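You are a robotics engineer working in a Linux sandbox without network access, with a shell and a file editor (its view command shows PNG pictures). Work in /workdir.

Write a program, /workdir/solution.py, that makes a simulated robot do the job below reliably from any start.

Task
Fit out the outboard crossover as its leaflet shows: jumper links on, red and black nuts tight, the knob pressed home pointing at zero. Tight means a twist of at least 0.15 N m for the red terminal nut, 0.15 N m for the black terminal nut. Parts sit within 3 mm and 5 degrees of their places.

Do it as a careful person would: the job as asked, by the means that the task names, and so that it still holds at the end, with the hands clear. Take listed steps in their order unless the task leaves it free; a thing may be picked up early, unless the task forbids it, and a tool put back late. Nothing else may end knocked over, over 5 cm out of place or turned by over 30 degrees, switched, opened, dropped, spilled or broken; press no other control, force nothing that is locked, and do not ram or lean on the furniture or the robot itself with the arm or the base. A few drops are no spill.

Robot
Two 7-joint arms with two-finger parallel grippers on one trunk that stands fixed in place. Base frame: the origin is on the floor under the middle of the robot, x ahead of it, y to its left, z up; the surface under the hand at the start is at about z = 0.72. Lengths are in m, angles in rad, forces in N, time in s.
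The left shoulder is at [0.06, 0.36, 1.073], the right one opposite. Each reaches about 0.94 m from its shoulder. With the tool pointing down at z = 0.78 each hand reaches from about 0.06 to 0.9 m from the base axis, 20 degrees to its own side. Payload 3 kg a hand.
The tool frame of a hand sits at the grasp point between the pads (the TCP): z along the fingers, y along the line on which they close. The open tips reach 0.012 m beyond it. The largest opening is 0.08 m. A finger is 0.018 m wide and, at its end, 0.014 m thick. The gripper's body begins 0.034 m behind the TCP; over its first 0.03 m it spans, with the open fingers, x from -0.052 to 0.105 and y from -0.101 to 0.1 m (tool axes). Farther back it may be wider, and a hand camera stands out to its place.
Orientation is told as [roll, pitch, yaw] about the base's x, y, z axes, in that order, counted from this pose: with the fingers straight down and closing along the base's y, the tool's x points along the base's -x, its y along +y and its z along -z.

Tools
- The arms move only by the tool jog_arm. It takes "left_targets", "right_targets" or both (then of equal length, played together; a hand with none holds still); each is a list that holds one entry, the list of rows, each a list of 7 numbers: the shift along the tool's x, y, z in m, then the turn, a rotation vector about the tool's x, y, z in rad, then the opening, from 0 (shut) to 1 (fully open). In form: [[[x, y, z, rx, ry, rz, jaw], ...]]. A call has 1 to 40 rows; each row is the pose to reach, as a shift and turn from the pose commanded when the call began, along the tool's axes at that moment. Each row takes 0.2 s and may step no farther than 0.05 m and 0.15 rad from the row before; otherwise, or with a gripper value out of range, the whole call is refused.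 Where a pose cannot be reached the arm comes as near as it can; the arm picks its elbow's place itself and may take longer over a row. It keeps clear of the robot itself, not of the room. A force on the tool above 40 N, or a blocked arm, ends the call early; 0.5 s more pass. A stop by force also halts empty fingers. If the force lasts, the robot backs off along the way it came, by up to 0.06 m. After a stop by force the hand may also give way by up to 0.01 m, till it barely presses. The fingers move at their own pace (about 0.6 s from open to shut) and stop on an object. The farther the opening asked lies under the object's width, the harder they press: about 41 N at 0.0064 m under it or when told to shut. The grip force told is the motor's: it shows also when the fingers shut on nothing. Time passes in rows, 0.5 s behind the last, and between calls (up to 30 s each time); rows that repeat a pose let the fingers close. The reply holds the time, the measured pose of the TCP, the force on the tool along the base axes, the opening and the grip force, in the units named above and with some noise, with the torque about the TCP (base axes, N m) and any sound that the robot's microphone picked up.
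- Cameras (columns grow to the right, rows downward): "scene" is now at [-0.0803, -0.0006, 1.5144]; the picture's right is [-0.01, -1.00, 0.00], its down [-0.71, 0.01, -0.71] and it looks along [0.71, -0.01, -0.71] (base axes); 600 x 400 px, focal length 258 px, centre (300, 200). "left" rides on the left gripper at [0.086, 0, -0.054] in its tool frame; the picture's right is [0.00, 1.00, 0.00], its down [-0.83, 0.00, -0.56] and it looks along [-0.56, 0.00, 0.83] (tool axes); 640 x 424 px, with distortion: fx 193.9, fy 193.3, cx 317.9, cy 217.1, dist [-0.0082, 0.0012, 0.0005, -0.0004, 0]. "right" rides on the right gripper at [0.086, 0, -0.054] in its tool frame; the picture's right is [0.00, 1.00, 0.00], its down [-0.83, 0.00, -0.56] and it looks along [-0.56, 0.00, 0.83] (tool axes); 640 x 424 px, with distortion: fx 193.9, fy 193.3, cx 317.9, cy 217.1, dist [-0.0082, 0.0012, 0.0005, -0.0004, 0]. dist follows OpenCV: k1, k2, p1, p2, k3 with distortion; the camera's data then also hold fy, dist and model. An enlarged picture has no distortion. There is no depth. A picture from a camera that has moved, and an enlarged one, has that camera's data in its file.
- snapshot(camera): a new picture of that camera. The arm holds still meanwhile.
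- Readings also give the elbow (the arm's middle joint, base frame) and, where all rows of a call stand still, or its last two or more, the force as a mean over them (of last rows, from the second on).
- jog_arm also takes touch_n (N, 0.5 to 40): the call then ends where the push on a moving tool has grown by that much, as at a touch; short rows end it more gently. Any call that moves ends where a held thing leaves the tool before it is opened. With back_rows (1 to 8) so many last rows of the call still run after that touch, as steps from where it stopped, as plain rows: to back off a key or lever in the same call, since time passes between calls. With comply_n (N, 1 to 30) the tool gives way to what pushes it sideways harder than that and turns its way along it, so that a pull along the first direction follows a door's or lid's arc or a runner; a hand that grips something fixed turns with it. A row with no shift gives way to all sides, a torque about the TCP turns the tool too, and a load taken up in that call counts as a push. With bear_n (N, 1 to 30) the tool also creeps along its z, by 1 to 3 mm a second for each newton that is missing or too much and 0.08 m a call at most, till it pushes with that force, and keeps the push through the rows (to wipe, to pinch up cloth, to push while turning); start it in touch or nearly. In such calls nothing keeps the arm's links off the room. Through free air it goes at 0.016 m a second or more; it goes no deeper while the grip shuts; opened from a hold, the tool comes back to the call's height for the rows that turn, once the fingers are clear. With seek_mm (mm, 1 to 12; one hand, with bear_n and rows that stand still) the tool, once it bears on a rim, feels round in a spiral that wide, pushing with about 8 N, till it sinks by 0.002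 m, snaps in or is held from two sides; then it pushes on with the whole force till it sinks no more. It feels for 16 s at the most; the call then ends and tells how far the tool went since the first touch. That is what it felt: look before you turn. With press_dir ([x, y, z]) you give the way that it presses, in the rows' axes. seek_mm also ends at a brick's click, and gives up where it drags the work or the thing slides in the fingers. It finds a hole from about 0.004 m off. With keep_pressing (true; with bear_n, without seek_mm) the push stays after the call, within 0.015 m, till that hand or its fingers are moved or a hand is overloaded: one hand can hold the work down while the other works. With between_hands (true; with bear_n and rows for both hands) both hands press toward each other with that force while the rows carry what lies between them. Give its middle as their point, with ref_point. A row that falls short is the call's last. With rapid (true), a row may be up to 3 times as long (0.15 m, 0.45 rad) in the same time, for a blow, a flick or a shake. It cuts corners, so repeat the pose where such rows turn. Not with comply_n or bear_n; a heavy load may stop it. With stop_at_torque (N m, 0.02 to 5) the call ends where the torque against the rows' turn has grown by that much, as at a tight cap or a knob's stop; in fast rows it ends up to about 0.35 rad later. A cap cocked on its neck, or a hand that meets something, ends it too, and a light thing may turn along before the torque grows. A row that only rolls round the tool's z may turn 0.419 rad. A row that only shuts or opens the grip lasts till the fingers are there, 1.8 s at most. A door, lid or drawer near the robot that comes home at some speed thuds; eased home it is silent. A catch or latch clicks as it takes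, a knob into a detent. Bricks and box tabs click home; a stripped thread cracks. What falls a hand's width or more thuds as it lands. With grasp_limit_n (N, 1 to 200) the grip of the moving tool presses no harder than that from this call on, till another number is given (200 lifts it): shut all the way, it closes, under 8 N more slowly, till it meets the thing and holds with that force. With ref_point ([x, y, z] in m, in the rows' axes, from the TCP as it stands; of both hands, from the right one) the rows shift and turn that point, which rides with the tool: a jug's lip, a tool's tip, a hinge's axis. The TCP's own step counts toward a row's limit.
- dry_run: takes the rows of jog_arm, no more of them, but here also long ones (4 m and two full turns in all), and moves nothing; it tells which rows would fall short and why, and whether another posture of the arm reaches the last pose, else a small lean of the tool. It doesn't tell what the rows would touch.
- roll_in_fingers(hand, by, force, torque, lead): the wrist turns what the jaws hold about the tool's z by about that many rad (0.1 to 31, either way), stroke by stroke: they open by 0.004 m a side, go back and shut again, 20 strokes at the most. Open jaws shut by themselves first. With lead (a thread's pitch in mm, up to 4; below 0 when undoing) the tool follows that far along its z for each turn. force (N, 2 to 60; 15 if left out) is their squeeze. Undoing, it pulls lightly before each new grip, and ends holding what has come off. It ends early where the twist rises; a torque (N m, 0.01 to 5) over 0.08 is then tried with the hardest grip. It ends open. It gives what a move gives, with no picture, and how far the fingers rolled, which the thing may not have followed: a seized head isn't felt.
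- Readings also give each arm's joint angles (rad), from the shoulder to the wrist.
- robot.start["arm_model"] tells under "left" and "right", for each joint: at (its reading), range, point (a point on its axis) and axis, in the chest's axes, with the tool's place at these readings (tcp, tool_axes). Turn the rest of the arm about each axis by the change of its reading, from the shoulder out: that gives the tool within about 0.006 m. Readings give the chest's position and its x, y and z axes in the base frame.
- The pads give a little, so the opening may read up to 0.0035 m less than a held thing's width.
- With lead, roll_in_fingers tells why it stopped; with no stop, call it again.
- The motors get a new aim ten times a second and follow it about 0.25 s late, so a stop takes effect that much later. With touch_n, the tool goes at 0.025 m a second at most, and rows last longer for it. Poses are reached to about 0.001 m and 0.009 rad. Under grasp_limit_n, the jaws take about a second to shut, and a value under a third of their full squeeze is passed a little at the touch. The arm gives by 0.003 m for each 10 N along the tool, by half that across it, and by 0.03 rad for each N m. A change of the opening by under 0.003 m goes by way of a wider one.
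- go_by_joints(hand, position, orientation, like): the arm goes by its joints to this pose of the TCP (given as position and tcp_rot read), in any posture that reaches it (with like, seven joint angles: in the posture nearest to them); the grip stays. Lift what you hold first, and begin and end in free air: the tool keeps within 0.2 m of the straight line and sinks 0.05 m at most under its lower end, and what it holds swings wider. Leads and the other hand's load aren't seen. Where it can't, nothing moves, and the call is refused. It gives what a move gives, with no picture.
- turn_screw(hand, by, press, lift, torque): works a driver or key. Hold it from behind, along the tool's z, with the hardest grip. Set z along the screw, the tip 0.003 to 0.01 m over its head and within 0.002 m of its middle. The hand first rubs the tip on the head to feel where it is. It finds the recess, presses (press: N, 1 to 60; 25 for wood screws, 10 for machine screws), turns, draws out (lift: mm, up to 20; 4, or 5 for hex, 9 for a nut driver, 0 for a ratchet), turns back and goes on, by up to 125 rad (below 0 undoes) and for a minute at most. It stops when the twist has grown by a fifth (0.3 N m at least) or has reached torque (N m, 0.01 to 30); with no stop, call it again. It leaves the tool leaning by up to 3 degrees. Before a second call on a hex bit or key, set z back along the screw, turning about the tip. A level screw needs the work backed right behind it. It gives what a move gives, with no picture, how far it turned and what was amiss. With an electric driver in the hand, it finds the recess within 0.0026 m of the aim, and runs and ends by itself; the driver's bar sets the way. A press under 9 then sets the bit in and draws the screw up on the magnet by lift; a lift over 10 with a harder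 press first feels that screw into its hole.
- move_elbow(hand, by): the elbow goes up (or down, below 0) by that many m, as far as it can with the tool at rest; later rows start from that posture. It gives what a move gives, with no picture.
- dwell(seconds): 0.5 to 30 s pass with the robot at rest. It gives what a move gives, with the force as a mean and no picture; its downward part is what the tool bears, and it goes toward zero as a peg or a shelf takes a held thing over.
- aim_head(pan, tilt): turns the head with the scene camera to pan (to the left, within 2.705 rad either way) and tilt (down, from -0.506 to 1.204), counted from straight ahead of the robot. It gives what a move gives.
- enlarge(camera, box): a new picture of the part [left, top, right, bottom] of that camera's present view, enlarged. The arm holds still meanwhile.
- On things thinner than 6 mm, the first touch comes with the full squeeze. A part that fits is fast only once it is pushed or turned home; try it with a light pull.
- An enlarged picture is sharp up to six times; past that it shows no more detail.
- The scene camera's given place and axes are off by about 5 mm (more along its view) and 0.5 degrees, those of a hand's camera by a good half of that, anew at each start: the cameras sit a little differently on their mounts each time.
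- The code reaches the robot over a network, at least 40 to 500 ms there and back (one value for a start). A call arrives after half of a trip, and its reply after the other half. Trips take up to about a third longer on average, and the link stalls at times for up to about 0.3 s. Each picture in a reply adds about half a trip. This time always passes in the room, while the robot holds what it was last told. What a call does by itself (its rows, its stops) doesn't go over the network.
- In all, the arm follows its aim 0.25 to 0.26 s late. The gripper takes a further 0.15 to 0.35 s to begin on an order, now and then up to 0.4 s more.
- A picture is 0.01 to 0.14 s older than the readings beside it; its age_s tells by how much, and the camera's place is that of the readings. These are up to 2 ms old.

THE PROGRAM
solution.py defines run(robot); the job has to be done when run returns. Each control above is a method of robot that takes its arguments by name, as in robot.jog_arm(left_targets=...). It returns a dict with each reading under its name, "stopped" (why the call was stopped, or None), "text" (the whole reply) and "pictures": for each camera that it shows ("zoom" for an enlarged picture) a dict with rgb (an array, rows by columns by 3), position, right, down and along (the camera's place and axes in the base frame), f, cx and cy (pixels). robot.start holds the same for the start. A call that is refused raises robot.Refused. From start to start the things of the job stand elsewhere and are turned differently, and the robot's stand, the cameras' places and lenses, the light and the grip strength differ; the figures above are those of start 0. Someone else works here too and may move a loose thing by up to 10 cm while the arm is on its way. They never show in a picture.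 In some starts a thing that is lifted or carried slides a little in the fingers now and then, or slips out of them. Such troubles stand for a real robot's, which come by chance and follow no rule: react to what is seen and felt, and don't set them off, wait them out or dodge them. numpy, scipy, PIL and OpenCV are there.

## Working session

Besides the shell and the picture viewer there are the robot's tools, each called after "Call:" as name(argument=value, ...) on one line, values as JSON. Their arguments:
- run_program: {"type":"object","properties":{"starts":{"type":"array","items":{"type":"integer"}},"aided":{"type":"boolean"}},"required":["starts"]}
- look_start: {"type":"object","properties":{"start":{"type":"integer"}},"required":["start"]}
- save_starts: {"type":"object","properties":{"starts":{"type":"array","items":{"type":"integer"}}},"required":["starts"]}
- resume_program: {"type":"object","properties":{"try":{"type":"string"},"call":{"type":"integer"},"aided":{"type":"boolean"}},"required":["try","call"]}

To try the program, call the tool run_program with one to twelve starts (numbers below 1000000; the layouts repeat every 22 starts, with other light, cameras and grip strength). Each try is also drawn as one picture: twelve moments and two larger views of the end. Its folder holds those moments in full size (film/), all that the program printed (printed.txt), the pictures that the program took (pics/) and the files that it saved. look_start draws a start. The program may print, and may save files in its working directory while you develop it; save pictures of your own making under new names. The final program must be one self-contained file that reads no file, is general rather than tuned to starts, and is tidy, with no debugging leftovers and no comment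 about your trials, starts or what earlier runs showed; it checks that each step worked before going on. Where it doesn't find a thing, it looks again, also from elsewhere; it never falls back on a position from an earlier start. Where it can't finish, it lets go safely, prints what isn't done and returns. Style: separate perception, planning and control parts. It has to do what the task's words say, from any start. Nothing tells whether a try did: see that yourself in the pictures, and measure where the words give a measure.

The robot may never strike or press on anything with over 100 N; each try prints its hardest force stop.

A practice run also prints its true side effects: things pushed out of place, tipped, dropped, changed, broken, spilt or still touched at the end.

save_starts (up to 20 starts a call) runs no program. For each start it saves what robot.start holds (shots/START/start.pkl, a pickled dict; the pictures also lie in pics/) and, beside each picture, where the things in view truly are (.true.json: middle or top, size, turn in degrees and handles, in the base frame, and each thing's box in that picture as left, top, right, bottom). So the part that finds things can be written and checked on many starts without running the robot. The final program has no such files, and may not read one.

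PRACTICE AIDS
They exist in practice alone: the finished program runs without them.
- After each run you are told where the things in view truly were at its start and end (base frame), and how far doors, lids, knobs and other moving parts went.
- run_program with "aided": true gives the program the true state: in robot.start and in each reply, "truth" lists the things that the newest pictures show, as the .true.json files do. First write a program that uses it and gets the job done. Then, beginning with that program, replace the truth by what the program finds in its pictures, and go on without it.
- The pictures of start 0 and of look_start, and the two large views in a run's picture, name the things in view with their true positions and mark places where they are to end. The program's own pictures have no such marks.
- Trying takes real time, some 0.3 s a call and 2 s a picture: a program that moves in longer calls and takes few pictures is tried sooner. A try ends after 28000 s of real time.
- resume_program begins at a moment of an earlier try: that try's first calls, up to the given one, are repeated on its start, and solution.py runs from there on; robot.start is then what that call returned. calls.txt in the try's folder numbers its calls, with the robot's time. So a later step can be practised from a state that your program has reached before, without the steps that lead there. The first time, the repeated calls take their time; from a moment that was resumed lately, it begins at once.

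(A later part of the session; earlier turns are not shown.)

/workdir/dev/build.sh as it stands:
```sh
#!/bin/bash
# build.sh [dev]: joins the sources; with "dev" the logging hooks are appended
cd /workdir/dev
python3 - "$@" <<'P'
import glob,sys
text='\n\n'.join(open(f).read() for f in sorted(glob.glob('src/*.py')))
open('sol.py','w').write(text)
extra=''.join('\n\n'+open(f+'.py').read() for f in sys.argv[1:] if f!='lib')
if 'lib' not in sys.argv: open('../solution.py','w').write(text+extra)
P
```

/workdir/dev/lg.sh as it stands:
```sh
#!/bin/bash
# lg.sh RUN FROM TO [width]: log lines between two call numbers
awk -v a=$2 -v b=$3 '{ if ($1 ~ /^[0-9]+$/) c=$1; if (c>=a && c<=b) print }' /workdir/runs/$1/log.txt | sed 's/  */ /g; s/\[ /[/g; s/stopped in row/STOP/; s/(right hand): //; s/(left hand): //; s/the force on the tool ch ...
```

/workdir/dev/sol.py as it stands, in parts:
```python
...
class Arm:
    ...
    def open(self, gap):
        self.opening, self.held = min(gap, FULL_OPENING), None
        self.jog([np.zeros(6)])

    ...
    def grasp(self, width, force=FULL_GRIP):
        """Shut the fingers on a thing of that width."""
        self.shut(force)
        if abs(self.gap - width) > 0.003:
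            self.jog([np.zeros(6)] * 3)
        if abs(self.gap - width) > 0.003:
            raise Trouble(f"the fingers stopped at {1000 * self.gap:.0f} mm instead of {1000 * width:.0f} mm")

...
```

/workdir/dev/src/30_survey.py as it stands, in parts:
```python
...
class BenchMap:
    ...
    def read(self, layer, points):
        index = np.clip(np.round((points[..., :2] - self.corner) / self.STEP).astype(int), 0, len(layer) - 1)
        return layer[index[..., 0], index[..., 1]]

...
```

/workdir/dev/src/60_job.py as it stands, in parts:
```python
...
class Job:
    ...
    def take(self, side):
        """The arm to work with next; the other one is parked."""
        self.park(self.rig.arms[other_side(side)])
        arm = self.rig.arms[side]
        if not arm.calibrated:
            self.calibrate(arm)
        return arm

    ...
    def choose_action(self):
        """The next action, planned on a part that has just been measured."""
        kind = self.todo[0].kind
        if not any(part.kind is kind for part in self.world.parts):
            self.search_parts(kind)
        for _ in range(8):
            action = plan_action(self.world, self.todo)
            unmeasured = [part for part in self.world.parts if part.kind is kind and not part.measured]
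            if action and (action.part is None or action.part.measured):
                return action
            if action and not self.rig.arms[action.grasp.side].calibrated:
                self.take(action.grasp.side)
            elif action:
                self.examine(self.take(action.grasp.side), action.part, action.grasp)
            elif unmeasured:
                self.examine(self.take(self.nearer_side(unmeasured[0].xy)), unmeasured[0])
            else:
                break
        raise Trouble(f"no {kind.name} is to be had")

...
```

```bash
cd /workdir; dev/lg.sh 013_start10 1 130 190
```

```text
 1 t3 l n11 p[379.3 329.6 1129.4] y-0.00 l0.000 gap80.1 g0 F[0.2, -0.6, 0.0] T0.0 
 2 t4 r n3 p[380. -330.6 1130.1] y-0.00 l-0.002 gap80.2 g0 F[0.2, -0.5, 0.3] T-0.03 
> read_scene [] call 7
 fit box picS s0.38 n231 [593.1 -204.8 778. ] yaw 55.4 tilt 0.0
 fit box picS s0.73 n446 [593.4 -204.4 778. ] yaw -124.6 tilt 0.0
 = read_scene box [593.4 -204.4 778. ] yaw -124.6 tilt 0.0 leaflet [755.4 -34.4 720. ] yaw 48.0 tilt 0.0 brass[0.522 0.073] brass[0.494 -0.001] red[0.797 -0.152] red[0.727 -0.286] black[0.81
 = plan_action left jumper link shift None at [0.494 -0.0009 0.7365] y-1.05 l0 w0.016
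> calibrate ['left'] call 7
 8 t13 l n20 p[552.7 -160.2 918.1] y-2.31 l0.003 gap80.1 g0 F[0.3, 1.3, -0.3] T0.0 
 11 t18 l n14 p[600.5 -212.1 898.2] y-0.82 l0.003 gap80.1 g0 F[0.4, -0.3, 0.6] T-0.05 
 14 t23 l n14 p[551.8 -160.6 888.3] y0.69 l-0.002 gap80.1 g0 F[0.4, 0.7, 0.2] T0.0 
 fit box pic13 s0.23 n139 [583.8 -201.7 778. ] yaw 54.4 tilt 0.0
 fit box pic13 s0.35 n215 [584.5 -204.9 778. ] yaw -125.5 tilt 0.0
 fit box pic10 s0.78 n1402 [585.7 -204.1 778. ] yaw -124.7 tilt 0.0
> read_scene [] call 16
 fit box picS s0.39 n235 [585.4 -204.5 778. ] yaw 55.4 tilt 0.0
 fit box picS s0.74 n447 [585.7 -204.1 778. ] yaw -124.6 tilt 0.0
 = read_scene box [585.7 -204.1 778. ] yaw -124.6 tilt 0.0 leaflet [747.7 -34.1 720. ] yaw 48.0 tilt 0.0 brass[0.514 0.074] brass[0.486 -0.001] red[0.789 -0.152] red[0.719 -0.286] black[0.80
 = calibrate [0.6 3. -6.2] yaw -0.2 tilt 0.2
 = plan_action left jumper link shift None at [0.4863 -0.0007 0.7365] y-1.05 l0 w0.016
> examine ['left', 'jumper link'] call 16
 17 t31 l n16 p[486.7 -1. 838. ] y-1.04 l0.002 gap80.1 g0 F[0.8, 1.0, 0.1] T0.01 
 fit link pic19 s0.90 n237 [484.9 -3.9 720. ] yaw -151.1 tilt 0.0
 = plan_action left jumper link shift None at [0.4849 -0.0039 0.7365] y-1.07 l0 w0.016
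> pick_up ['left', 'jumper link'] call 19
 20 t34 l n4 p[485.5 -4.1 767.2] y-1.07 l0.000 gap32.6 g0 F[-0.3, 0.0, 0.3] T-0.03 
 21 t35 l n2 p[484.1 -3.7 766. ] y-1.07 l0.000 gap32.6 g0 F[0.7, 0.3, 0.1] T0.02 
 22 t36 l n2 p[485.3 -4. 766.9] y-1.07 l0.000 gap32.6 g0 F[-0.2, -0.7, 0.0] T-0.01 
 23 t39 l n9 {'touch_n': 5.0} p[484.8 -3.5 736.4] y-1.07 l-0.005 gap32.6 g0 F[-0.7, -0.4, 0.6] T0.02 
 24 t40 l n1 {'gl': 200} p[484.6 -3.7 735.5] y-1.07 l-0.005 gap15.8 g30 F[-0.3, 0.4, -0.1] T0.0 
> put_on ['left', 'the link on the red posts'] call 24
> aim ['left', 'the link on the red posts'] call 24
 25 t44 l n16 p[624.6 -148.4 826.5] y-0.61 l0.005 gap15.8 g29 F[0.0, -0.3, 0.3] T0.02 
 fit box pic27 s0.90 n342 [585.3 -204. 778. ] yaw -124.8 tilt 0.0
 fit link pic29 s0.73 n103 [625.5 -148.9 810. ] yaw -124.8 tilt 0.5
 = measure_held [-1.3 0. 16.4] yaw -90.0 tilt 0.2 from [0. 0. 16.5] yaw -90.0 tilt 0.0
 30 t48 l n3 p[623.3 -147.5 818.9] y-0.61 l-0.003 gap15.8 g29 F[0.3, 0.3, 0.4] T0.01 
 31 t49 l n2 p[622.2 -147.2 817.5] y-0.61 l-0.001 gap15.8 g29 F[-0.3, 0.2, -0.3] T0.01 
 32 t50 l n2 p[623.7 -147.3 818.5] y-0.60 l-0.000 gap15.8 g29 F[0.5, -0.6, 0.6] T-0.02 
 33 t52 l n2 p[623.1 -147.2 818.3] y-0.60 l0.005 gap15.8 g30 F[0.5, -0.2, -1.2] T0.0 
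 34 t55 l n12 {'touch_n': 5.0} p[623.6 -147.3 799.4] y-0.61 l0.000 gap15.8 g28 F[-0.6, 0.6, 0.9] T0.01 STOP 12 touch
> make_fast ['left', 'the link on the red posts'] call 34
 35 t56 l n1 p[623.6 -147.3 799.3] y-0.61 l0.000 gap25.4 g0 F[0.1, -0.4, -0.1] T-0.02 
 36 t58 l n4 p[623.3 -147.3 838.4] y-0.61 l-0.000 gap25.4 g0 F[0.3, 0.3, 0.6] T-0.02 
> inspect ['left', 'the link on the red posts'] call 36
 37 t59 l n3 p[624.4 -148.6 847.7] y-0.61 l0.003 gap25.4 g0 F[0.6, -0.5, 0.2] T0.0 
 fit box pic39 s0.88 n374 [585.4 -204.1 778. ] yaw -124.8 tilt 0.0
 fit link pic41 s0.79 n152 [624.5 -148. 783.5] yaw -124.7 tilt 0.8
 = measure_on_site [-68.4 0.1 5.5] yaw 0.0 tilt 0.8
PRINT Done: the link on the red posts.
 = plan_action left jumper link shift None at [0.5144 0.0737 0.7365] y-1.79 l0 w0.016
> examine ['left', 'jumper link'] call 41
 42 t65 l n12 p[514.2 73.9 837.7] y-1.79 l-0.001 gap25.4 g0 F[-0.3, 0.0, -0.3] T-0.01 
 fit link pic44 s0.90 n247 [512.1 73.7 720. ] yaw 168.9 tilt 0.0
 = plan_action left jumper link shift None at [0.5121 0.0737 0.7365] y-1.76 l0 w0.016
> pick_up ['left', 'jumper link'] call 44
 45 t68 l n4 p[511.9 73. 765.9] y-1.77 l-0.002 gap31.6 g0 F[0.4, 0.3, 0.0] T-0.03 
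 46 t70 l n2 p[513. 73.8 767.2] y-1.77 l-0.002 gap31.6 g0 F[0.0, 0.7, 0.8] T-0.04 
 47 t71 l n2 p[512. 74.1 765.8] y-1.77 l0.007 gap31.6 g0 F[0.2, 0.6, -0.4] T0.01 
 48 t72 l n2 p[512.1 73.9 767. ] y-1.76 l-0.002 gap31.6 g0 F[-0.4, 0.0, -0.4] T-0.01 
 49 t74 l n9 {'touch_n': 5.0} p[511.5 74.7 736.6] y-1.76 l-0.001 gap31.6 g0 F[0.1, -1.3, -0.1] T-0.02 
 50 t75 l n2 p[512.5 73.4 736.6] y-1.76 l-0.002 gap31.6 g0 F[-0.8, -0.3, 0.6] T-0.01 
 51 t76 l n1 {'gl': 200} p[512.5 73.4 736.5] y-1.76 l-0.002 gap15.5 g29 F[0.0, -0.9, 0.0] T0.01 
> put_on ['left', 'the link on the black posts'] call 51
> aim ['left', 'the link on the black posts'] call 51
 52 t81 l n19 p[588.8 -200.3 826.2] y-0.61 l-0.005 gap15.5 g29 F[-0.9, -0.5, -1.1] T-0.02 
 fit box pic54 s0.84 n282 [585.4 -204.2 778. ] yaw -124.7 tilt 0.0
 fit link pic56 s0.72 n114 [589.1 -200.6 809.9] yaw -125.0 tilt 0.4
 = measure_held [-0.3 0. 17.1] yaw -90.0 tilt 0.0 from [0. 0. 16.5] yaw -90.0 tilt 0.0
 57 t85 l n3 p[588.6 -198.4 818.6] y-0.60 l0.004 gap15.5 g28 F[0.9, -0.3, 0.4] T0.01 
 58 t86 l n2 p[588.3 -199.2 818.5] y-0.61 l0.003 gap15.5 g29 F[-0.5, 0.1, -0.2] T0.0 
 59 t88 l n2 p[589.2 -199.3 818.6] y-0.60 l-0.005 gap15.5 g29 F[-0.4, 0.2, 0.5] T0.02 
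 60 t88 l n2 p[588.1 -199.1 818.4] y-0.60 l0.004 gap15.5 g29 F[0.2, -0.6, -0.6] T-0.02 
 61 t90 l n2 p[589.2 -199.4 819.6] y-0.61 l0.004 gap15.5 g29 F[-0.1, -0.9, -0.8] T0.01 
 62 t93 l n12 {'touch_n': 5.0} p[588.6 -199.2 800.2] y-0.61 l0.002 gap15.5 g29 F[-0.6, 0.6, 2.1] T0.01 
> make_fast ['left', 'the link on the black posts'] call 62
 63 t94 l n1 p[588.4 -198.7 798.5] y-0.61 l0.002 gap25.7 g0 F[-0.8, 0.4, 0.6] T0.01 
 64 t96 l n4 p[589.2 -198.2 838.1] y-0.61 l0.002 gap25.7 g0 F[0.1, -0.6, 0.3] T-0.03 
> inspect ['left', 'the link on the black posts'] call 64
 65 t97 l n3 p[588.2 -199.4 848. ] y-0.61 l0.002 gap25.7 g0 F[0.1, 0.1, -0.7] T-0.01 
 fit box pic67 s0.80 n300 [585.6 -204.1 778. ] yaw -124.7 tilt 0.0
 fit link pic69 s0.81 n158 [589.1 -199.1 782.9] yaw -124.7 tilt 0.5
 = measure_on_site [-6.1 -0. 4.9] yaw -0.1 tilt 0.5
PRINT Done: the link on the black posts.
 = plan_action right red nut shift None at [0.7191 -0.2861 0.743 ] y1.94 l0 w0.0233
 70 t104 l n18 p[380.2 331.5 1126.5] y-0.00 l0.000 gap25.7 g0 F[0.0, 0.7, 0.4] T0.01 
> calibrate ['right'] call 70
 71 t107 r n12 p[528.2 -221.9 918.4] y-1.21 l-0.003 gap80.2 g0 F[0.5, -0.5, 0.1] T-0.02 
 74 t112 r n14 p[613.5 -195. 896.5] y0.29 l0.009 gap80.2 g0 F[1.1, -0.5, -0.3] T0.02 
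 77 t117 r n14 p[528.9 -221.2 887.8] y1.79 l-0.003 gap80.2 g0 F[-0.2, -0.1, 0.0] T0.01 
 fit box pic76 s0.54 n225 [584.8 -201.6 778. ] yaw 55.5 tilt 0.0
 fit box pic76 s0.82 n365 [584.9 -201.6 778. ] yaw -124.5 tilt 0.0
 fit box pic73 s0.86 n1129 [585.7 -204.3 778. ] yaw -124.6 tilt 0.0
 = calibrate [-3. -0.2 -0.2] yaw -0.1 tilt 0.1
 = plan_action right red nut shift None at [0.7191 -0.2861 0.743 ] y1.94 l0 w0.0233
> examine ['right', 'red nut'] call 79
 80 t121 r n8 p[719.6 -286.3 839.5] y1.94 l0.002 gap80.2 g0 F[-0.4, -0.9, 0.9] T-0.03 
 fit nut pic82 s0.87 n105 [717.7 -286.2 720. ] yaw 28.9 tilt 0.0
 = plan_action right red nut shift None at [0.7895 -0.1519 0.743 ] y0.80 l0 w0.0233
> examine ['right', 'red nut'] call 82
 83 t126 r n11 p[789.6 -152. 837.7] y0.80 l0.000 gap80.2 g0 F[-0.2, 0.0, 0.3] T0.05 
 fit nut pic85 s0.95 n115 [787.9 -153.5 720. ] yaw 124.9 tilt 0.0
 = plan_action right red nut shift None at [0.7879 -0.1535 0.743 ] y0.80 l0 w0.0233
> pick_up ['right', 'red nut'] call 85
 86 t129 r n4 p[787.5 -154.2 773.1] y0.80 l-0.002 gap38.9 g0 F[-0.8, -0.8, 0.2] T0.01 
 87 t130 r n2 p[787.9 -153.1 773.5] y0.80 l-0.002 gap38.9 g0 F[-0.3, 0.6, -0.9] T0.03 
 88 t133 r n9 {'touch_n': 5.0} p[787.6 -153.9 741.7] y0.80 l0.007 gap38.9 g0 F[0.2, -0.1, 0.0] T0.0 
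 89 t134 r n2 p[788. -152.8 743. ] y0.80 l0.000 gap38.9 g0 F[-0.7, 0.6, 0.0] T0.01 
 90 t135 r n1 {'gl': 200} p[787.9 -152.8 742.9] y0.80 l0.000 gap23.1 g29 F[-0.5, -0.8, 1.3] T0.01 
> put_on ['right', 'the red HIGH nut'] call 90
> aim ['right', 'the red HIGH nut'] call 90
 91 t138 r n13 p[647.9 -164.5 833.9] y1.68 l-0.002 gap23.1 g29 F[-0.3, 0.9, 0.2] T0.0 
 fit box pic93 s0.91 n263 [585.7 -204.6 778. ] yaw -124.6 tilt 0.0
 fit nut pic95 s0.99 n103 [647.9 -165.3 810.7] yaw 175.3 tilt 0.3
 = measure_held [0.9 -0. 23.1] yaw 100.9 tilt 0.2 from [0. 0. 23.] yaw 100.9 tilt 0.0
 96 t142 r n3 p[648.3 -164.3 825.2] y1.68 l0.002 gap23.1 g29 F[-0.1, 0.4, 0.0] T0.04 
 97 t144 r n2 p[648.4 -164.2 825.2] y1.68 l-0.002 gap23.1 g29 F[0.7, 0.3, -0.2] T0.01 
 98 t145 r n2 p[648.6 -163.4 824.2] y1.68 l-0.002 gap23.1 g29 F[0.2, 0.9, 0.5] T0.04 
 99 t146 r n2 p[648.5 -164.2 825.1] y1.69 l0.002 gap23.1 g29 F[0.5, 1.3, -0.4] T0.04 
 100 t147 r n2 p[648.2 -164.1 824.7] y1.68 l-0.002 gap23.1 g29 F[0.5, 1.3, -0.1] T0.01 
 101 t149 r n11 {'touch_n': 5.0} p[648.3 -164.3 816.1] y1.68 l0.002 gap22.7 g29 F[0.9, -0.3, 0.6] T0.01 STOP 6 touch
> make_fast ['right', 'the red HIGH nut'] call 101
> screw_on ['right', 'the red HIGH nut'] call 101
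 102 t151 r n8 {'sat': 0.1} p[648.4 -165.6 815.7] y-1.50 l0.004 gap23.1 g29 F[2.1, -3.5, -0.8] T-0.01 
 103 t153 r n1 p[647.6 -164.4 815.8] y-1.50 l0.004 gap32.8 g0 F[-0.1, -0.4, -0.1] T0.01 
 104 t156 r n14 p[648.5 -165. 814.2] y3.71 l0.007 gap32.8 g0 F[1.4, -0.1, 0.3] T0.01 
 105 t158 r n1 {'gl': 14} p[648.4 -164.9 814.1] y3.71 l0.005 gap23.0 g13 F[0.3, 0.4, -0.3] T-0.01 
 106 t161 r n14 {'sat': 0.1} p[648.2 -164.9 812.9] y-1.50 l-0.002 gap22.8 g14 F[0.0, 0.7, 0.0] T-0.01 
 107 t163 r n1 p[648.1 -165. 812.8] y-1.50 l-0.002 gap31.7 g0 F[-0.1, -1.0, 0.3] T0.01 
 108 t166 r n14 p[648.8 -165.7 814.2] y3.71 l0.003 gap31.7 g0 F[0.0, -0.6, 0.7] T0.03 
 109 t167 r n2 p[647.6 -164.1 813.8] y3.70 l-0.004 gap31.7 g0 F[-1.0, 0.2, 0.1] T-0.02 
 110 t168 r n2 p[648.5 -165.2 814. ] y3.71 l0.003 gap31.7 g0 F[0.9, 0.2, 0.2] T-0.01 
 111 t170 r n1 {'gl': 14} p[648.3 -165. 814.1] y3.71 l0.003 gap22.7 g14 F[-0.4, 0.8, -0.4] T-0.01 
 112 t173 r n13 {'sat': 0.1} p[648.2 -165.1 812.9] y-1.50 l0.000 gap22.7 g14 F[-4.4, 0.0, -0.2] T-0.02 
 113 t174 r n1 p[649.2 -165.1 812.9] y-1.49 l0.000 gap31.8 g0 F[0.1, 0.2, 0.4] T-0.02 
 114 t178 r n13 p[647.7 -164.6 815. ] y3.71 l0.007 gap31.8 g0 F[-0.6, 0.2, -0.2] T-0.04 
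 115 t179 r n2 p[647.5 -165. 814.1] y3.70 l0.000 gap31.8 g0 F[1.0, -0.1, 0.5] T-0.05 
 116 t181 r n1 {'gl': 14} p[647.7 -165.4 814.1] y3.70 l0.000 gap22.9 g13 F[-0.4, 0.1, 0.4] T0.05 
 117 t184 r n13 {'sat': 0.1} p[648.2 -165.5 812.8] y-1.50 l0.000 gap22.9 g13 F[-5.4, -0.7, 3.5] T-0.03 
 118 t186 r n1 p[648.1 -165.5 812.8] y-1.50 l-0.000 gap31.8 g0 F[-0.6, 0.2, 0.0] T-0.01 
 119 t189 r n14 p[648.3 -164.1 814.5] y3.73 l0.000 gap31.8 g0 F[0.4, 0.3, 0.1] T0.0 
 120 t190 r n2 p[648.5 -165.2 813.5] y3.70 l-0.002 gap31.8 g0 F[-0.1, 0.4, 0.4] T-0.02 
 121 t192 r n1 {'gl': 14} p[648.4 -165.1 813.6] y3.70 l-0.002 gap22.9 g13 F[-0.2, 0.0, -0.3] T0.02 
 122 t195 r n13 {'sat': 0.1} p[648.2 -165.4 812.3] y-1.50 l0.002 gap22.8 g14 F[-1.2, 0.7, -0.8] T-0.02 
 123 t196 r n1 p[648.5 -164.6 812.4] y-1.50 l0.002 gap32.1 g0 F[-0.2, 0.1, -0.7] T-0.01 
 124 t200 r n14 p[648.8 -165.1 814.7] y3.71 l-0.003 gap32.1 g0 F[-0.5, 0.0, 0.4] T0.0 
 125 t201 r n1 {'gl': 14} p[648.7 -164.8 814.8] y3.71 l-0.004 gap22.9 g14 F[0.4, -0.3, 0.0] T-0.01 
 126 t205 r n14 {'sat': 0.1} p[648.2 -164.9 813.3] y-1.50 l0.002 gap22.9 g14 F[0.6, 3.6, 1.6] T-0.01 
 127 t206 r n1 p[648.1 -165.6 812.2] y-1.49 l0.001 gap32.2 g0 F[0.5, 0.6, 0.5] T0.0 
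 128 t209 r n13 p[648.7 -164.8 814.7] y3.71 l-0.004 gap32.2 g0 F[0.2, 0.7, 0.2] T-0.02 
 129 t211 r n1 {'gl': 14} p[648.7 -164.6 814.3] y3.71 l-0.006 gap23.2 g13 F[-0.3, -1.0, 0.2] T0.03 
 130 t214 r n14 {'sat': 0.1} p[648. -164.8 812.9] y-1.50 l0.002 gap22.6 g13 F[0.9, 0.6, 0.1] T-0.02 
```

```bash
cd /workdir/dev; python3 - <<'P'
p='src/60_job.py'; s=open(p).read()
old=s[s.index("            if action and (action.part is None or action.part.measured):"):s.index("            elif action:\n                self.examine")]
new='''            if action and not self.rig.arms[action.grasp.side].calibrated:
                self.take(action.grasp.side)
            elif action and (action.part is None or action.part.measured):
                return action
'''
s=s.replace(old,new); open(p,'w').write(s)
P
./build.sh dev; sed -n 1,12p ../runs/013_start10/calls.txt | cut -c1-300; ls ../runs/013_start10; nproc
```

```text
1 2.8 s jog_arm
2 4.1 s jog_arm
3 4.3 s snapshot
4 4.6 s enlarge
5 4.8 s enlarge
6 5.1 s enlarge
7 5.4 s enlarge
8 12.9 s jog_arm
9 14.1 s dwell
10 14.2 s enlarge
11 17.9 s jog_arm
12 19.0 s dwell
calls.txt
film
film.png
log.txt
meta.pkl
pics
printed.txt
solution.py
2
```

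Call:
run_program(starts=[0,1,2,3,4,5,6,7,8,9,11,12])

```text
start 0: the program ran to its end; ended at 1303 s after 693 calls; force stops 0; side effects: none; picture: runs/014_start0/film.png
truly, at the start (base frame, m): outboard crossover middle [0.811, 0.126, 0.759], turned -70.0 degrees; jumper link middle [0.621, 0.168, 0.728], turned -125.0 degrees; jumper link middle [0.799, 0.29, 0.728], turned 100.0 degrees; red terminal nut middle [0.686, -0.155, 0.73], turned 112.0 degrees; red terminal nut middle [0.753, -0.029, 0.73], turned 115.0 degrees; black terminal nut middle [0.809, -0.056, 0.73], turned -109.0 degrees; black terminal nut middle [0.652, -0.076, 0.73], turned 40.0 degrees; treble knob middle [0.592, 0.248, 0.729], turned 66.0 degrees; grille peg middle [0.63, -0.407, 0.755], turned -90.0 degrees; grille peg middle [0.63, -0.449, 0.755], turned -90.0 degrees; grille peg middle [0.63, -0.491, 0.755], turned -90.0 degrees; peg block middle [0.63, -0.47, 0.73], turned -90.0 degrees; slatted grille middle [0.8, -0.435, 0.725], turned -90.0 degrees; grille peg middle [0.63, -0.533, 0.755], turned -90.0 degrees
truly, at the end (base frame, m): outboard crossover middle [0.66, 0.078, 0.759], turned -13.0 degrees; jumper link middle [0.594, 0.094, 0.792], turned -14.0 degrees; jumper link middle [0.655, 0.08, 0.792], turned 167.0 degrees; red terminal nut middle [0.601, 0.122, 0.796], turned -171.0 degrees; red terminal nut middle [0.587, 0.066, 0.796], turned 104.0 degrees; black terminal nut middle [0.648, 0.052, 0.796], turned -38.0 degrees; black terminal nut middle [0.661, 0.108, 0.796], turned 86.0 degrees; treble knob middle [0.713, 0.227, 0.734], turned 103.0 degrees
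[56] Trying again: the box would not slide: stopped in row 11 (left hand): the held thing left the tool; the commanded pose is now the measured one.
[93] Trying again: the jumper link slipped out of the fingers.
[374] Trying again: the fingers stopped at 0 mm instead of 23 mm.
[485] Trying again: the knob slipped out of the fingers.
[494] Trying again: the knob is not where it was seen.
[503] Trying again: the knob is not where it was seen.
[512] Trying again: the knob is not where it was seen.
[522] Trying again: the knob is not where it was seen.
[532] Trying again: the knob is not where it was seen.
[541] Trying again: the knob is not where it was seen.
[550] Trying again: the knob is not where it was seen.
[559] Trying again: the knob is not where it was seen.
[568] Trying again: the knob is not where it was seen.
[577] Trying again: the knob is not where it was seen.
[587] Trying again: the knob is not where it was seen.
[597] Trying again: the knob is not where it was seen.
[607] Trying again: the knob is not where it was seen.
[616] Trying again: the knob is not where it was seen.
[625] Trying again: the knob is not where it was seen.
[635] Trying again: the knob is not where it was seen.
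[644] Trying again: the knob is not where it was seen.
[654] Trying again: the knob is not where it was seen.
[663] Trying again: the knob is not where it was seen.
[672] Trying again: the knob is not where it was seen.
[682] Trying again: the knob is not where it was seen.
[692] Trying again: the knob is not where it was seen.
[693] Not done: the knob.

start 1: the program ran to its end; ended at 536 s after 401 calls; force stops 0; side effects: none; picture: runs/014_start1/film.png
truly, at the start (base frame, m): outboard crossover middle [0.742, 0.013, 0.759], turned 175.0 degrees; jumper link middle [0.749, 0.177, 0.728], turned -99.0 degrees; jumper link middle [0.739, 0.278, 0.728], turned 67.0 degrees; red terminal nut middle [0.731, -0.258, 0.73], turned 59.0 degrees; red terminal nut middle [0.852, -0.121, 0.73], turned -116.0 degrees; black terminal nut middle [0.691, -0.172, 0.73], turned 64.0 degrees; black terminal nut middle [0.796, -0.14, 0.73], turned 122.0 degrees; treble knob middle [0.58, 0.147, 0.729], turned -51.0 degrees; grille peg middle [0.63, -0.457, 0.755], turned -90.0 degrees; grille peg middle [0.63, -0.499, 0.755], turned -90.0 degrees; peg block middle [0.63, -0.52, 0.73], turned -90.0 degrees; grille peg middle [0.63, -0.541, 0.755], turned -90.0 degrees; slatted grille middle [0.8, -0.485, 0.725], turned -90.0 degrees; grille peg middle [0.63, -0.583, 0.755], turned -90.0 degrees
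truly, at the end (base frame, m): outboard crossover middle [0.68, -0.005, 0.759], turned 176.0 degrees; jumper link middle [0.773, 0.195, 0.728], turned -120.0 degrees; jumper link middle [0.748, -0.01, 0.792], turned -4.0 degrees; red terminal nut middle [0.731, -0.258, 0.73], turned 59.0 degrees; red terminal nut middle [0.852, -0.121, 0.73], turned -116.0 degrees; black terminal nut middle [0.691, -0.172, 0.73], turned 64.0 degrees; black terminal nut middle [0.796, -0.14, 0.73], turned 122.0 degrees; treble knob middle [0.58, 0.147, 0.729], turned -51.0 degrees
[29] Trying again: the box would not slide: stopped in row 7 (left hand): the held thing left the tool; the commanded pose is now the measured one.
[47] Trying again: the box would not slide: stopped in row 7 (left hand): the held thing left the tool; the commanded pose is now the measured one.
[66] Trying again: the box would not slide: stopped in row 6 (left hand): the held thing left the tool; the commanded pose is now the measured one.
[102] Trying again: the jumper link slipped out of the fingers.
[143] Trying again: the fingers stopped at 0 mm instead of 16 mm.
[190] Trying again: the jumper link slipped out of the fingers.
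[220] Trying again: the jumper link slipped out of the fingers.
[229] Trying again: the jumper link is not where it was seen.
[239] Trying again: the jumper link is not where it was seen.
[248] Trying again: the jumper link is not where it was seen.
[257] Trying again: the jumper link is not where it was seen.
[266] Trying again: the jumper link is not where it was seen.
[275] Trying again: the jumper link is not where it was seen.
[284] Trying again: the jumper link is not where it was seen.
[293] Trying again: the jumper link is not where it was seen.
[303] Trying again: the jumper link is not where it was seen.
[313] Trying again: the jumper link is not where it was seen.
[322] Trying again: the jumper link is not where it was seen.
[331] Trying again: the jumper link is not where it was seen.
[342] Trying again: the jumper link is not where it was seen.
[351] Trying again: the jumper link is not where it was seen.
[360] Trying again: the jumper link is not where it was seen.
[369] Trying again: the jumper link is not where it was seen.
[379] Trying again: the jumper link is not where it was seen.
[389] Trying again: the jumper link is not where it was seen.
[399] Trying again: the jumper link is not where it was seen.
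[401] Not done: the link on the black posts, the red HIGH nut, the red LOW nut, the black HIGH nut, the black LOW nut, the knob.

start 2: the program ran to its end; ended at 774 s after 484 calls; force stops 0; side effects: none; picture: runs/014_start2/film.png
truly, at the start (base frame, m): outboard crossover middle [0.707, 0.041, 0.759], turned 179.0 degrees; jumper link middle [0.622, 0.189, 0.728], turned -120.0 degrees; jumper link middle [0.767, 0.272, 0.728], turned -8.0 degrees; red terminal nut middle [0.699, -0.095, 0.73], turned -14.0 degrees; red terminal nut middle [0.778, -0.216, 0.73], turned -83.0 degrees; black terminal nut middle [0.83, -0.161, 0.73], turned 173.0 degrees; black terminal nut middle [0.63, -0.236, 0.73], turned -67.0 degrees; treble knob middle [0.698, 0.299, 0.729], turned 12.0 degrees; grille peg middle [0.63, -0.407, 0.755], turned -90.0 degrees; grille peg middle [0.63, -0.449, 0.755], turned -90.0 degrees; grille peg middle [0.63, -0.491, 0.755], turned -90.0 degrees; peg block middle [0.63, -0.47, 0.73], turned -90.0 degrees; grille peg middle [0.63, -0.533, 0.755], turned -90.0 degrees
truly, at the end (base frame, m): outboard crossover middle [0.657, 0.034, 0.759], turned 179.0 degrees; jumper link middle [0.663, 0.035, 0.792], turned 179.0 degrees; jumper link middle [0.725, 0.034, 0.792], turned 179.0 degrees; red terminal nut middle [0.725, 0.004, 0.796], turned -6.0 degrees; red terminal nut middle [0.726, 0.062, 0.796], turned -28.0 degrees; black terminal nut middle [0.664, 0.063, 0.796], turned -112.0 degrees; black terminal nut middle [0.663, 0.005, 0.796], turned 23.0 degrees; treble knob middle [0.597, 0.039, 0.791], turned 180.0 degrees
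[53] Trying again: the box would not slide: stopped in row 6 (left hand): the held thing left the tool; the commanded pose is now the measured one.
[72] Trying again: the box would not slide: stopped in row 7 (left hand): the held thing left the tool; the commanded pose is now the measured one.
[89] Trying again: the box would not slide: stopped in row 6 (left hand): the held thing left the tool; the commanded pose is now the measured one.
[119] Trying again: the fingers stopped at 0 mm instead of 20 mm.
[484] All parts are fitted.

start 3: the program ran to its end; ended at 811 s after 518 calls; force stops 0; side effects: none; picture: runs/014_start3/film.png
truly, at the start (base frame, m): outboard crossover middle [0.794, 0.101, 0.759], turned 178.0 degrees; jumper link middle [0.792, 0.235, 0.728], turned -1.0 degrees; jumper link middle [0.776, 0.338, 0.728], turned -119.0 degrees; red terminal nut middle [0.717, -0.055, 0.73], turned 44.0 degrees; red terminal nut middle [0.844, -0.219, 0.73], turned -11.0 degrees; black terminal nut middle [0.885, -0.064, 0.73], turned 161.0 degrees; black terminal nut middle [0.791, -0.19, 0.73], turned 115.0 degrees; treble knob middle [0.668, 0.276, 0.729], turned 66.0 degrees; grille peg middle [0.68, -0.407, 0.755], turned -90.0 degrees; grille peg middle [0.68, -0.449, 0.755], turned -90.0 degrees; grille peg middle [0.68, -0.491, 0.755], turned -90.0 degrees; peg block middle [0.68, -0.47, 0.73], turned -90.0 degrees; grille peg middle [0.68, -0.533, 0.755], turned -90.0 degrees
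truly, at the end (base frame, m): outboard crossover middle [0.712, 0.099, 0.759], turned 178.0 degrees; jumper link middle [0.718, 0.1, 0.792], turned -3.0 degrees; jumper link middle [0.779, 0.097, 0.792], turned 177.0 degrees; red terminal nut middle [0.778, 0.068, 0.796], turned 28.0 degrees; red terminal nut middle [0.781, 0.126, 0.796], turned -23.0 degrees; black terminal nut middle [0.719, 0.128, 0.796], turned 147.0 degrees; black terminal nut middle [0.716, 0.07, 0.796], turned 160.0 degrees; treble knob middle [0.652, 0.106, 0.791], turned 177.0 degrees
[30] Trying again: the box would not slide: stopped in row 9 (left hand): the held thing left the tool; the commanded pose is now the measured one.
[50] Trying again: the box would not slide: stopped in row 8 (left hand): the held thing left the tool; the commanded pose is now the measured one.
[236] Trying again: the fingers stopped at 0 mm instead of 23 mm.
[518] All parts are fitted.

start 4: the program ran to its end; ended at 754 s after 452 calls; force stops 0; side effects: none; picture: runs/014_start4/film.png
truly, at the start (base frame, m): outboard crossover middle [0.781, 0.011, 0.759], turned -163.0 degrees; jumper link middle [0.839, 0.169, 0.728], turned -26.0 degrees; jumper link middle [0.737, 0.222, 0.728], turned 103.0 degrees; red terminal nut middle [0.651, -0.132, 0.73], turned 168.0 degrees; red terminal nut middle [0.608, -0.28, 0.73], turned 78.0 degrees; black terminal nut middle [0.82, -0.129, 0.73], turned -136.0 degrees; black terminal nut middle [0.703, -0.245, 0.73], turned 105.0 degrees; treble knob middle [0.606, 0.087, 0.729], turned -57.0 degrees; grille peg middle [0.63, -0.507, 0.755], turned -90.0 degrees
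truly, at the end (base frame, m): outboard crossover middle [0.681, -0.01, 0.759], turned -161.0 degrees; jumper link middle [0.686, -0.007, 0.792], turned -162.0 degrees; jumper link middle [0.745, 0.012, 0.792], turned 19.0 degrees; red terminal nut middle [0.736, 0.039, 0.796], turned 172.0 degrees; red terminal nut middle [0.755, -0.016, 0.796], turned 149.0 degrees; black terminal nut middle [0.677, 0.02, 0.796], turned -62.0 degrees; black terminal nut middle [0.696, -0.035, 0.796], turned 174.0 degrees; treble knob middle [0.623, -0.025, 0.791], turned -160.0 degrees
[25] Trying again: the box would not slide: stopped in row 14 (right hand): the held thing left the tool; the commanded pose is now the measured one.
[452] All parts are fitted.

start 5: the program ran to its end; ended at 920 s after 548 calls; force stops 0; side effects: none; picture: runs/014_start5/film.png
truly, at the start (base frame, m): outboard crossover middle [0.725, 0.035, 0.759], turned -9.0 degrees; jumper link middle [0.706, 0.185, 0.728], turned -84.0 degrees; jumper link middle [0.857, 0.243, 0.728], turned 47.0 degrees; red terminal nut middle [0.698, -0.174, 0.73], turned 111.0 degrees; red terminal nut middle [0.846, -0.266, 0.73], turned 20.0 degrees; black terminal nut middle [0.738, -0.091, 0.73], turned 34.0 degrees; black terminal nut middle [0.632, -0.249, 0.73], turned 126.0 degrees; treble knob middle [0.633, 0.257, 0.729], turned 9.0 degrees; grille peg middle [0.63, -0.457, 0.755], turned -90.0 degrees; grille peg middle [0.63, -0.499, 0.755], turned -90.0 degrees; grille peg middle [0.63, -0.541, 0.755], turned -90.0 degrees; peg block middle [0.63, -0.52, 0.73], turned -90.0 degrees
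truly, at the end (base frame, m): outboard crossover middle [0.712, 0.042, 0.759], turned -10.0 degrees; jumper link middle [0.706, 0.043, 0.792], turned -11.0 degrees; jumper link middle [0.645, 0.054, 0.792], turned -11.0 degrees; red terminal nut middle [0.65, 0.082, 0.796], turned -168.0 degrees; red terminal nut middle [0.64, 0.025, 0.796], turned 77.0 degrees; black terminal nut middle [0.701, 0.014, 0.796], turned 38.0 degrees; black terminal nut middle [0.711, 0.071, 0.796], turned -151.0 degrees; treble knob middle [0.77, 0.027, 0.791], turned -9.0 degrees
[548] All parts are fitted.

start 6: the program ran to its end; ended at 1108 s after 669 calls; force stops 0; side effects: none; picture: runs/014_start6/film.png
truly, at the start (base frame, m): outboard crossover middle [0.789, 0.029, 0.759], turned -92.0 degrees; jumper link middle [0.814, 0.194, 0.728], turned -83.0 degrees; jumper link middle [0.801, 0.29, 0.728], turned 80.0 degrees; red terminal nut middle [0.826, -0.123, 0.73], turned -110.0 degrees; red terminal nut middle [0.672, -0.213, 0.73], turned 62.0 degrees; black terminal nut middle [0.725, -0.131, 0.73], turned 115.0 degrees; black terminal nut middle [0.749, -0.268, 0.73], turned 164.0 degrees; treble knob middle [0.665, 0.131, 0.729], turned 19.0 degrees; grille peg middle [0.63, -0.457, 0.755], turned -90.0 degrees
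truly, at the end (base frame, m): outboard crossover middle [0.673, -0.03, 0.759], turned -56.0 degrees; jumper link middle [0.67, -0.026, 0.792], turned -56.0 degrees; jumper link middle [0.635, 0.026, 0.792], turned 123.0 degrees; red terminal nut middle [0.611, 0.009, 0.796], turned -125.0 degrees; red terminal nut middle [0.659, 0.042, 0.796], turned 134.0 degrees; black terminal nut middle [0.646, -0.042, 0.796], turned -106.0 degrees; black terminal nut middle [0.694, -0.009, 0.796], turned -63.0 degrees; treble knob middle [0.704, -0.082, 0.791], turned -56.0 degrees
[77] Trying again: the box has been moved.
[566] Trying again: the knob has turned in the fingers.
[585] Trying again: the box has been moved.
[598] Trying again: the box has been moved.
[669] All parts are fitted.

start 7: the program ran to its end; ended at 1172 s after 666 calls; force stops 2, the hardest at 40 N; side effects: none; picture: runs/014_start7/film.png
truly, at the start (base frame, m): outboard crossover middle [0.557, 0.094, 0.759], turned 70.0 degrees; jumper link middle [0.402, 0.215, 0.728], turned -79.0 degrees; jumper link middle [0.371, -0.05, 0.728], turned 8.0 degrees; red terminal nut middle [0.689, -0.05, 0.73], turned 162.0 degrees; red terminal nut middle [0.872, 0.187, 0.73], turned -82.0 degrees; black terminal nut middle [0.748, 0.163, 0.73], turned -110.0 degrees; black terminal nut middle [0.77, -0.045, 0.73], turned -160.0 degrees; treble knob middle [0.452, -0.12, 0.729], turned 22.0 degrees; leaflet middle [0.578, 0.378, 0.853], turned 5.0 degrees
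truly, at the end (base frame, m): outboard crossover middle [0.561, 0.142, 0.759], turned 80.0 degrees; jumper link middle [0.549, 0.076, 0.792], turned -100.0 degrees; jumper link middle [0.56, 0.136, 0.792], turned 80.0 degrees; red terminal nut middle [0.521, 0.08, 0.796], turned -120.0 degrees; red terminal nut middle [0.578, 0.07, 0.796], turned -91.0 degrees; black terminal nut middle [0.532, 0.142, 0.796], turned -107.0 degrees; black terminal nut middle [0.589, 0.131, 0.796], turned -79.0 degrees; treble knob middle [0.576, 0.201, 0.791], turned 81.0 degrees; leaflet middle [0.578, 0.378, 0.853], turned 5.0 degrees
[29] Trying again: the jumper link slipped out of the fingers.
[49] Trying again: the left hand did not arrive: stopped in row 6 (left hand): the arm was blocked (forearm on something outside); the commanded pose is now the measured one.
[50] Trying again: the left hand did not arrive: stopped in row 2 (left hand): the arm was blocked (forearm on something outside); the commanded pose is now the measured one.
[51] Trying again: the left hand did not arrive: stopped in row 3 (left hand): the arm was blocked; the commanded pose is now the measured one.
[52] Trying again: the left hand did not arrive: stopped in row 4 (left hand): the arm was blocked; the commanded pose is now the measured one.
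[110] Trying again: the left hand did not arrive: stopped in row 10 (left hand): the arm was blocked (forearm on something outside); the commanded pose is now the measured one.
[111] Trying again: the left hand did not arrive: stopped in row 2 (left hand): the arm was blocked; the commanded pose is now the measured one.
[112] Trying again: the left hand did not arrive: stopped in row 3 (left hand): the arm was blocked; the commanded pose is now the measured one.
[113] Trying again: the left hand did not arrive: stopped in row 3 (left hand): the arm was blocked; the commanded pose is now the measured one.
[114] Trying again: the left hand did not arrive: stopped in row 2 (left hand): the arm was blocked; the commanded pose is now the measured one.
[233] Trying again: the fingers stopped at 0 mm instead of 23 mm.
[403] Trying again: the left hand did not arrive: stopped in row 3 (left hand): the force on the tool passed its limit at 40 N (the readings are from after the stop); the commanded pose is now the measured one.
[666] All parts are fitted.

start 8: the program ran to its end; ended at 719 s after 437 calls; force stops 0; side effects: none; picture: runs/014_start8/film.png
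truly, at the start (base frame, m): outboard crossover middle [0.779, -0.044, 0.759], turned -7.0 degrees; jumper link middle [0.717, 0.085, 0.728], turned 107.0 degrees; jumper link middle [0.648, 0.2, 0.728], turned -48.0 degrees; red terminal nut middle [0.679, -0.154, 0.73], turned -5.0 degrees; red terminal nut middle [0.627, -0.262, 0.73], turned 124.0 degrees; black terminal nut middle [0.767, -0.245, 0.73], turned -125.0 degrees; black terminal nut middle [0.705, -0.324, 0.73], turned -20.0 degrees; treble knob middle [0.64, 0.135, 0.729], turned -4.0 degrees; grille peg middle [0.63, -0.507, 0.755], turned -90.0 degrees; grille peg middle [0.63, -0.549, 0.755], turned -90.0 degrees
truly, at the end (base frame, m): outboard crossover middle [0.728, -0.047, 0.759], turned -6.0 degrees; jumper link middle [0.722, -0.046, 0.792], turned -6.0 degrees; jumper link middle [0.659, -0.039, 0.792], turned 174.0 degrees; red terminal nut middle [0.657, -0.069, 0.796], turned 16.0 degrees; red terminal nut middle [0.663, -0.011, 0.796], turned -164.0 degrees; black terminal nut middle [0.719, -0.075, 0.796], turned -58.0 degrees; black terminal nut middle [0.725, -0.017, 0.796], turned 89.0 degrees; treble knob middle [0.787, -0.057, 0.791], turned -6.0 degrees
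[437] All parts are fitted.

start 9: the program ran to its end; ended at 840 s after 492 calls; force stops 0; side effects: none; picture: runs/014_start9/film.png
truly, at the start (base frame, m): outboard crossover middle [0.77, -0.078, 0.759], turned 164.0 degrees; jumper link middle [0.745, 0.08, 0.728], turned -174.0 degrees; jumper link middle [0.633, 0.175, 0.728], turned -123.0 degrees; red terminal nut middle [0.661, -0.253, 0.73], turned 117.0 degrees; red terminal nut middle [0.839, -0.28, 0.73], turned 113.0 degrees; black terminal nut middle [0.725, -0.249, 0.73], turned -81.0 degrees; black terminal nut middle [0.604, -0.284, 0.73], turned 175.0 degrees; treble knob middle [0.647, 0.066, 0.729], turned -82.0 degrees; grille peg middle [0.63, -0.557, 0.755], turned -90.0 degrees
truly, at the end (base frame, m): outboard crossover middle [0.704, -0.084, 0.759], turned 166.0 degrees; jumper link middle [0.709, -0.085, 0.792], turned 166.0 degrees; jumper link middle [0.77, -0.1, 0.792], turned -15.0 degrees; red terminal nut middle [0.763, -0.129, 0.796], turned 169.0 degrees; red terminal nut middle [0.777, -0.072, 0.796], turned -170.0 degrees; black terminal nut middle [0.717, -0.057, 0.796], turned -55.0 degrees; black terminal nut middle [0.703, -0.114, 0.796], turned -122.0 degrees; treble knob middle [0.647, -0.066, 0.791], turned 166.0 degrees
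[31] Trying again: the box would not slide: stopped in row 7 (right hand): the held thing left the tool; the commanded pose is now the measured one.
[492] All parts are fitted.

start 11: the program ran to its end; ended at 867 s after 516 calls; force stops 0; side effects: none; picture: runs/014_start11/film.png
truly, at the start (base frame, m): outboard crossover middle [0.805, -0.048, 0.759], turned -14.0 degrees; jumper link middle [0.845, 0.075, 0.728], turned -80.0 degrees; jumper link middle [0.685, 0.218, 0.728], turned 148.0 degrees; red terminal nut middle [0.617, -0.043, 0.73], turned -164.0 degrees; red terminal nut middle [0.807, -0.21, 0.73], turned 67.0 degrees; black terminal nut middle [0.616, -0.114, 0.73], turned -5.0 degrees; black terminal nut middle [0.744, -0.316, 0.73], turned 96.0 degrees; treble knob middle [0.688, 0.08, 0.729], turned -10.0 degrees; grille peg middle [0.63, -0.507, 0.755], turned -90.0 degrees; grille peg middle [0.63, -0.549, 0.755], turned -90.0 degrees; grille peg middle [0.63, -0.591, 0.755], turned -90.0 degrees; peg block middle [0.63, -0.57, 0.73], turned -90.0 degrees; grille peg middle [0.63, -0.633, 0.755], turned -90.0 degrees
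truly, at the end (base frame, m): outboard crossover middle [0.762, -0.197, 0.759], turned 32.0 degrees; jumper link middle [0.758, -0.2, 0.792], turned -148.0 degrees; jumper link middle [0.705, -0.234, 0.792], turned -148.0 degrees; red terminal nut middle [0.689, -0.209, 0.796], turned -117.0 degrees; red terminal nut middle [0.72, -0.258, 0.796], turned 44.0 degrees; black terminal nut middle [0.742, -0.176, 0.796], turned 97.0 degrees; black terminal nut middle [0.773, -0.225, 0.796], turned -135.0 degrees; treble knob middle [0.815, -0.168, 0.791], turned 32.0 degrees
[81] Trying again: the box would not slide: stopped in row 6 (right hand): the held thing left the tool; the commanded pose is now the measured one.
[100] Trying again: the box would not slide: stopped in row 6 (right hand): the held thing left the tool; the commanded pose is now the measured one.
[122] Trying again: the box would not slide: stopped in row 15 (right hand): the held thing left the tool; the commanded pose is now the measured one.
[516] All parts are fitted.

start 12: the program ran to its end; ended at 763 s after 422 calls; force stops 0; side effects: none; picture: runs/014_start12/film.png
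truly, at the start (base frame, m): outboard crossover middle [0.787, 0.046, 0.759], turned 114.0 degrees; jumper link middle [0.757, 0.273, 0.728], turned 129.0 degrees; jumper link middle [0.864, 0.284, 0.728], turned 134.0 degrees; red terminal nut middle [0.734, -0.107, 0.73], turned 87.0 degrees; red terminal nut middle [0.798, -0.175, 0.73], turned 107.0 degrees; black terminal nut middle [0.869, -0.122, 0.73], turned -57.0 degrees; black terminal nut middle [0.637, -0.097, 0.73], turned -105.0 degrees; treble knob middle [0.64, 0.19, 0.729], turned 76.0 degrees; grille peg middle [0.63, -0.407, 0.755], turned -90.0 degrees; grille peg middle [0.63, -0.449, 0.755], turned -90.0 degrees
truly, at the end (base frame, m): outboard crossover middle [0.701, 0.045, 0.759], turned 116.0 degrees; jumper link middle [0.732, -0.015, 0.792], turned 117.0 degrees; jumper link middle [0.703, 0.04, 0.792], turned 117.0 degrees; red terminal nut middle [0.757, -0.003, 0.796], turned 102.0 degrees; red terminal nut middle [0.705, -0.028, 0.796], turned 178.0 degrees; black terminal nut middle [0.729, 0.053, 0.796], turned 25.0 degrees; black terminal nut middle [0.677, 0.027, 0.796], turned -98.0 degrees; treble knob middle [0.678, 0.101, 0.791], turned 116.0 degrees
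[422] All parts are fitted.
```

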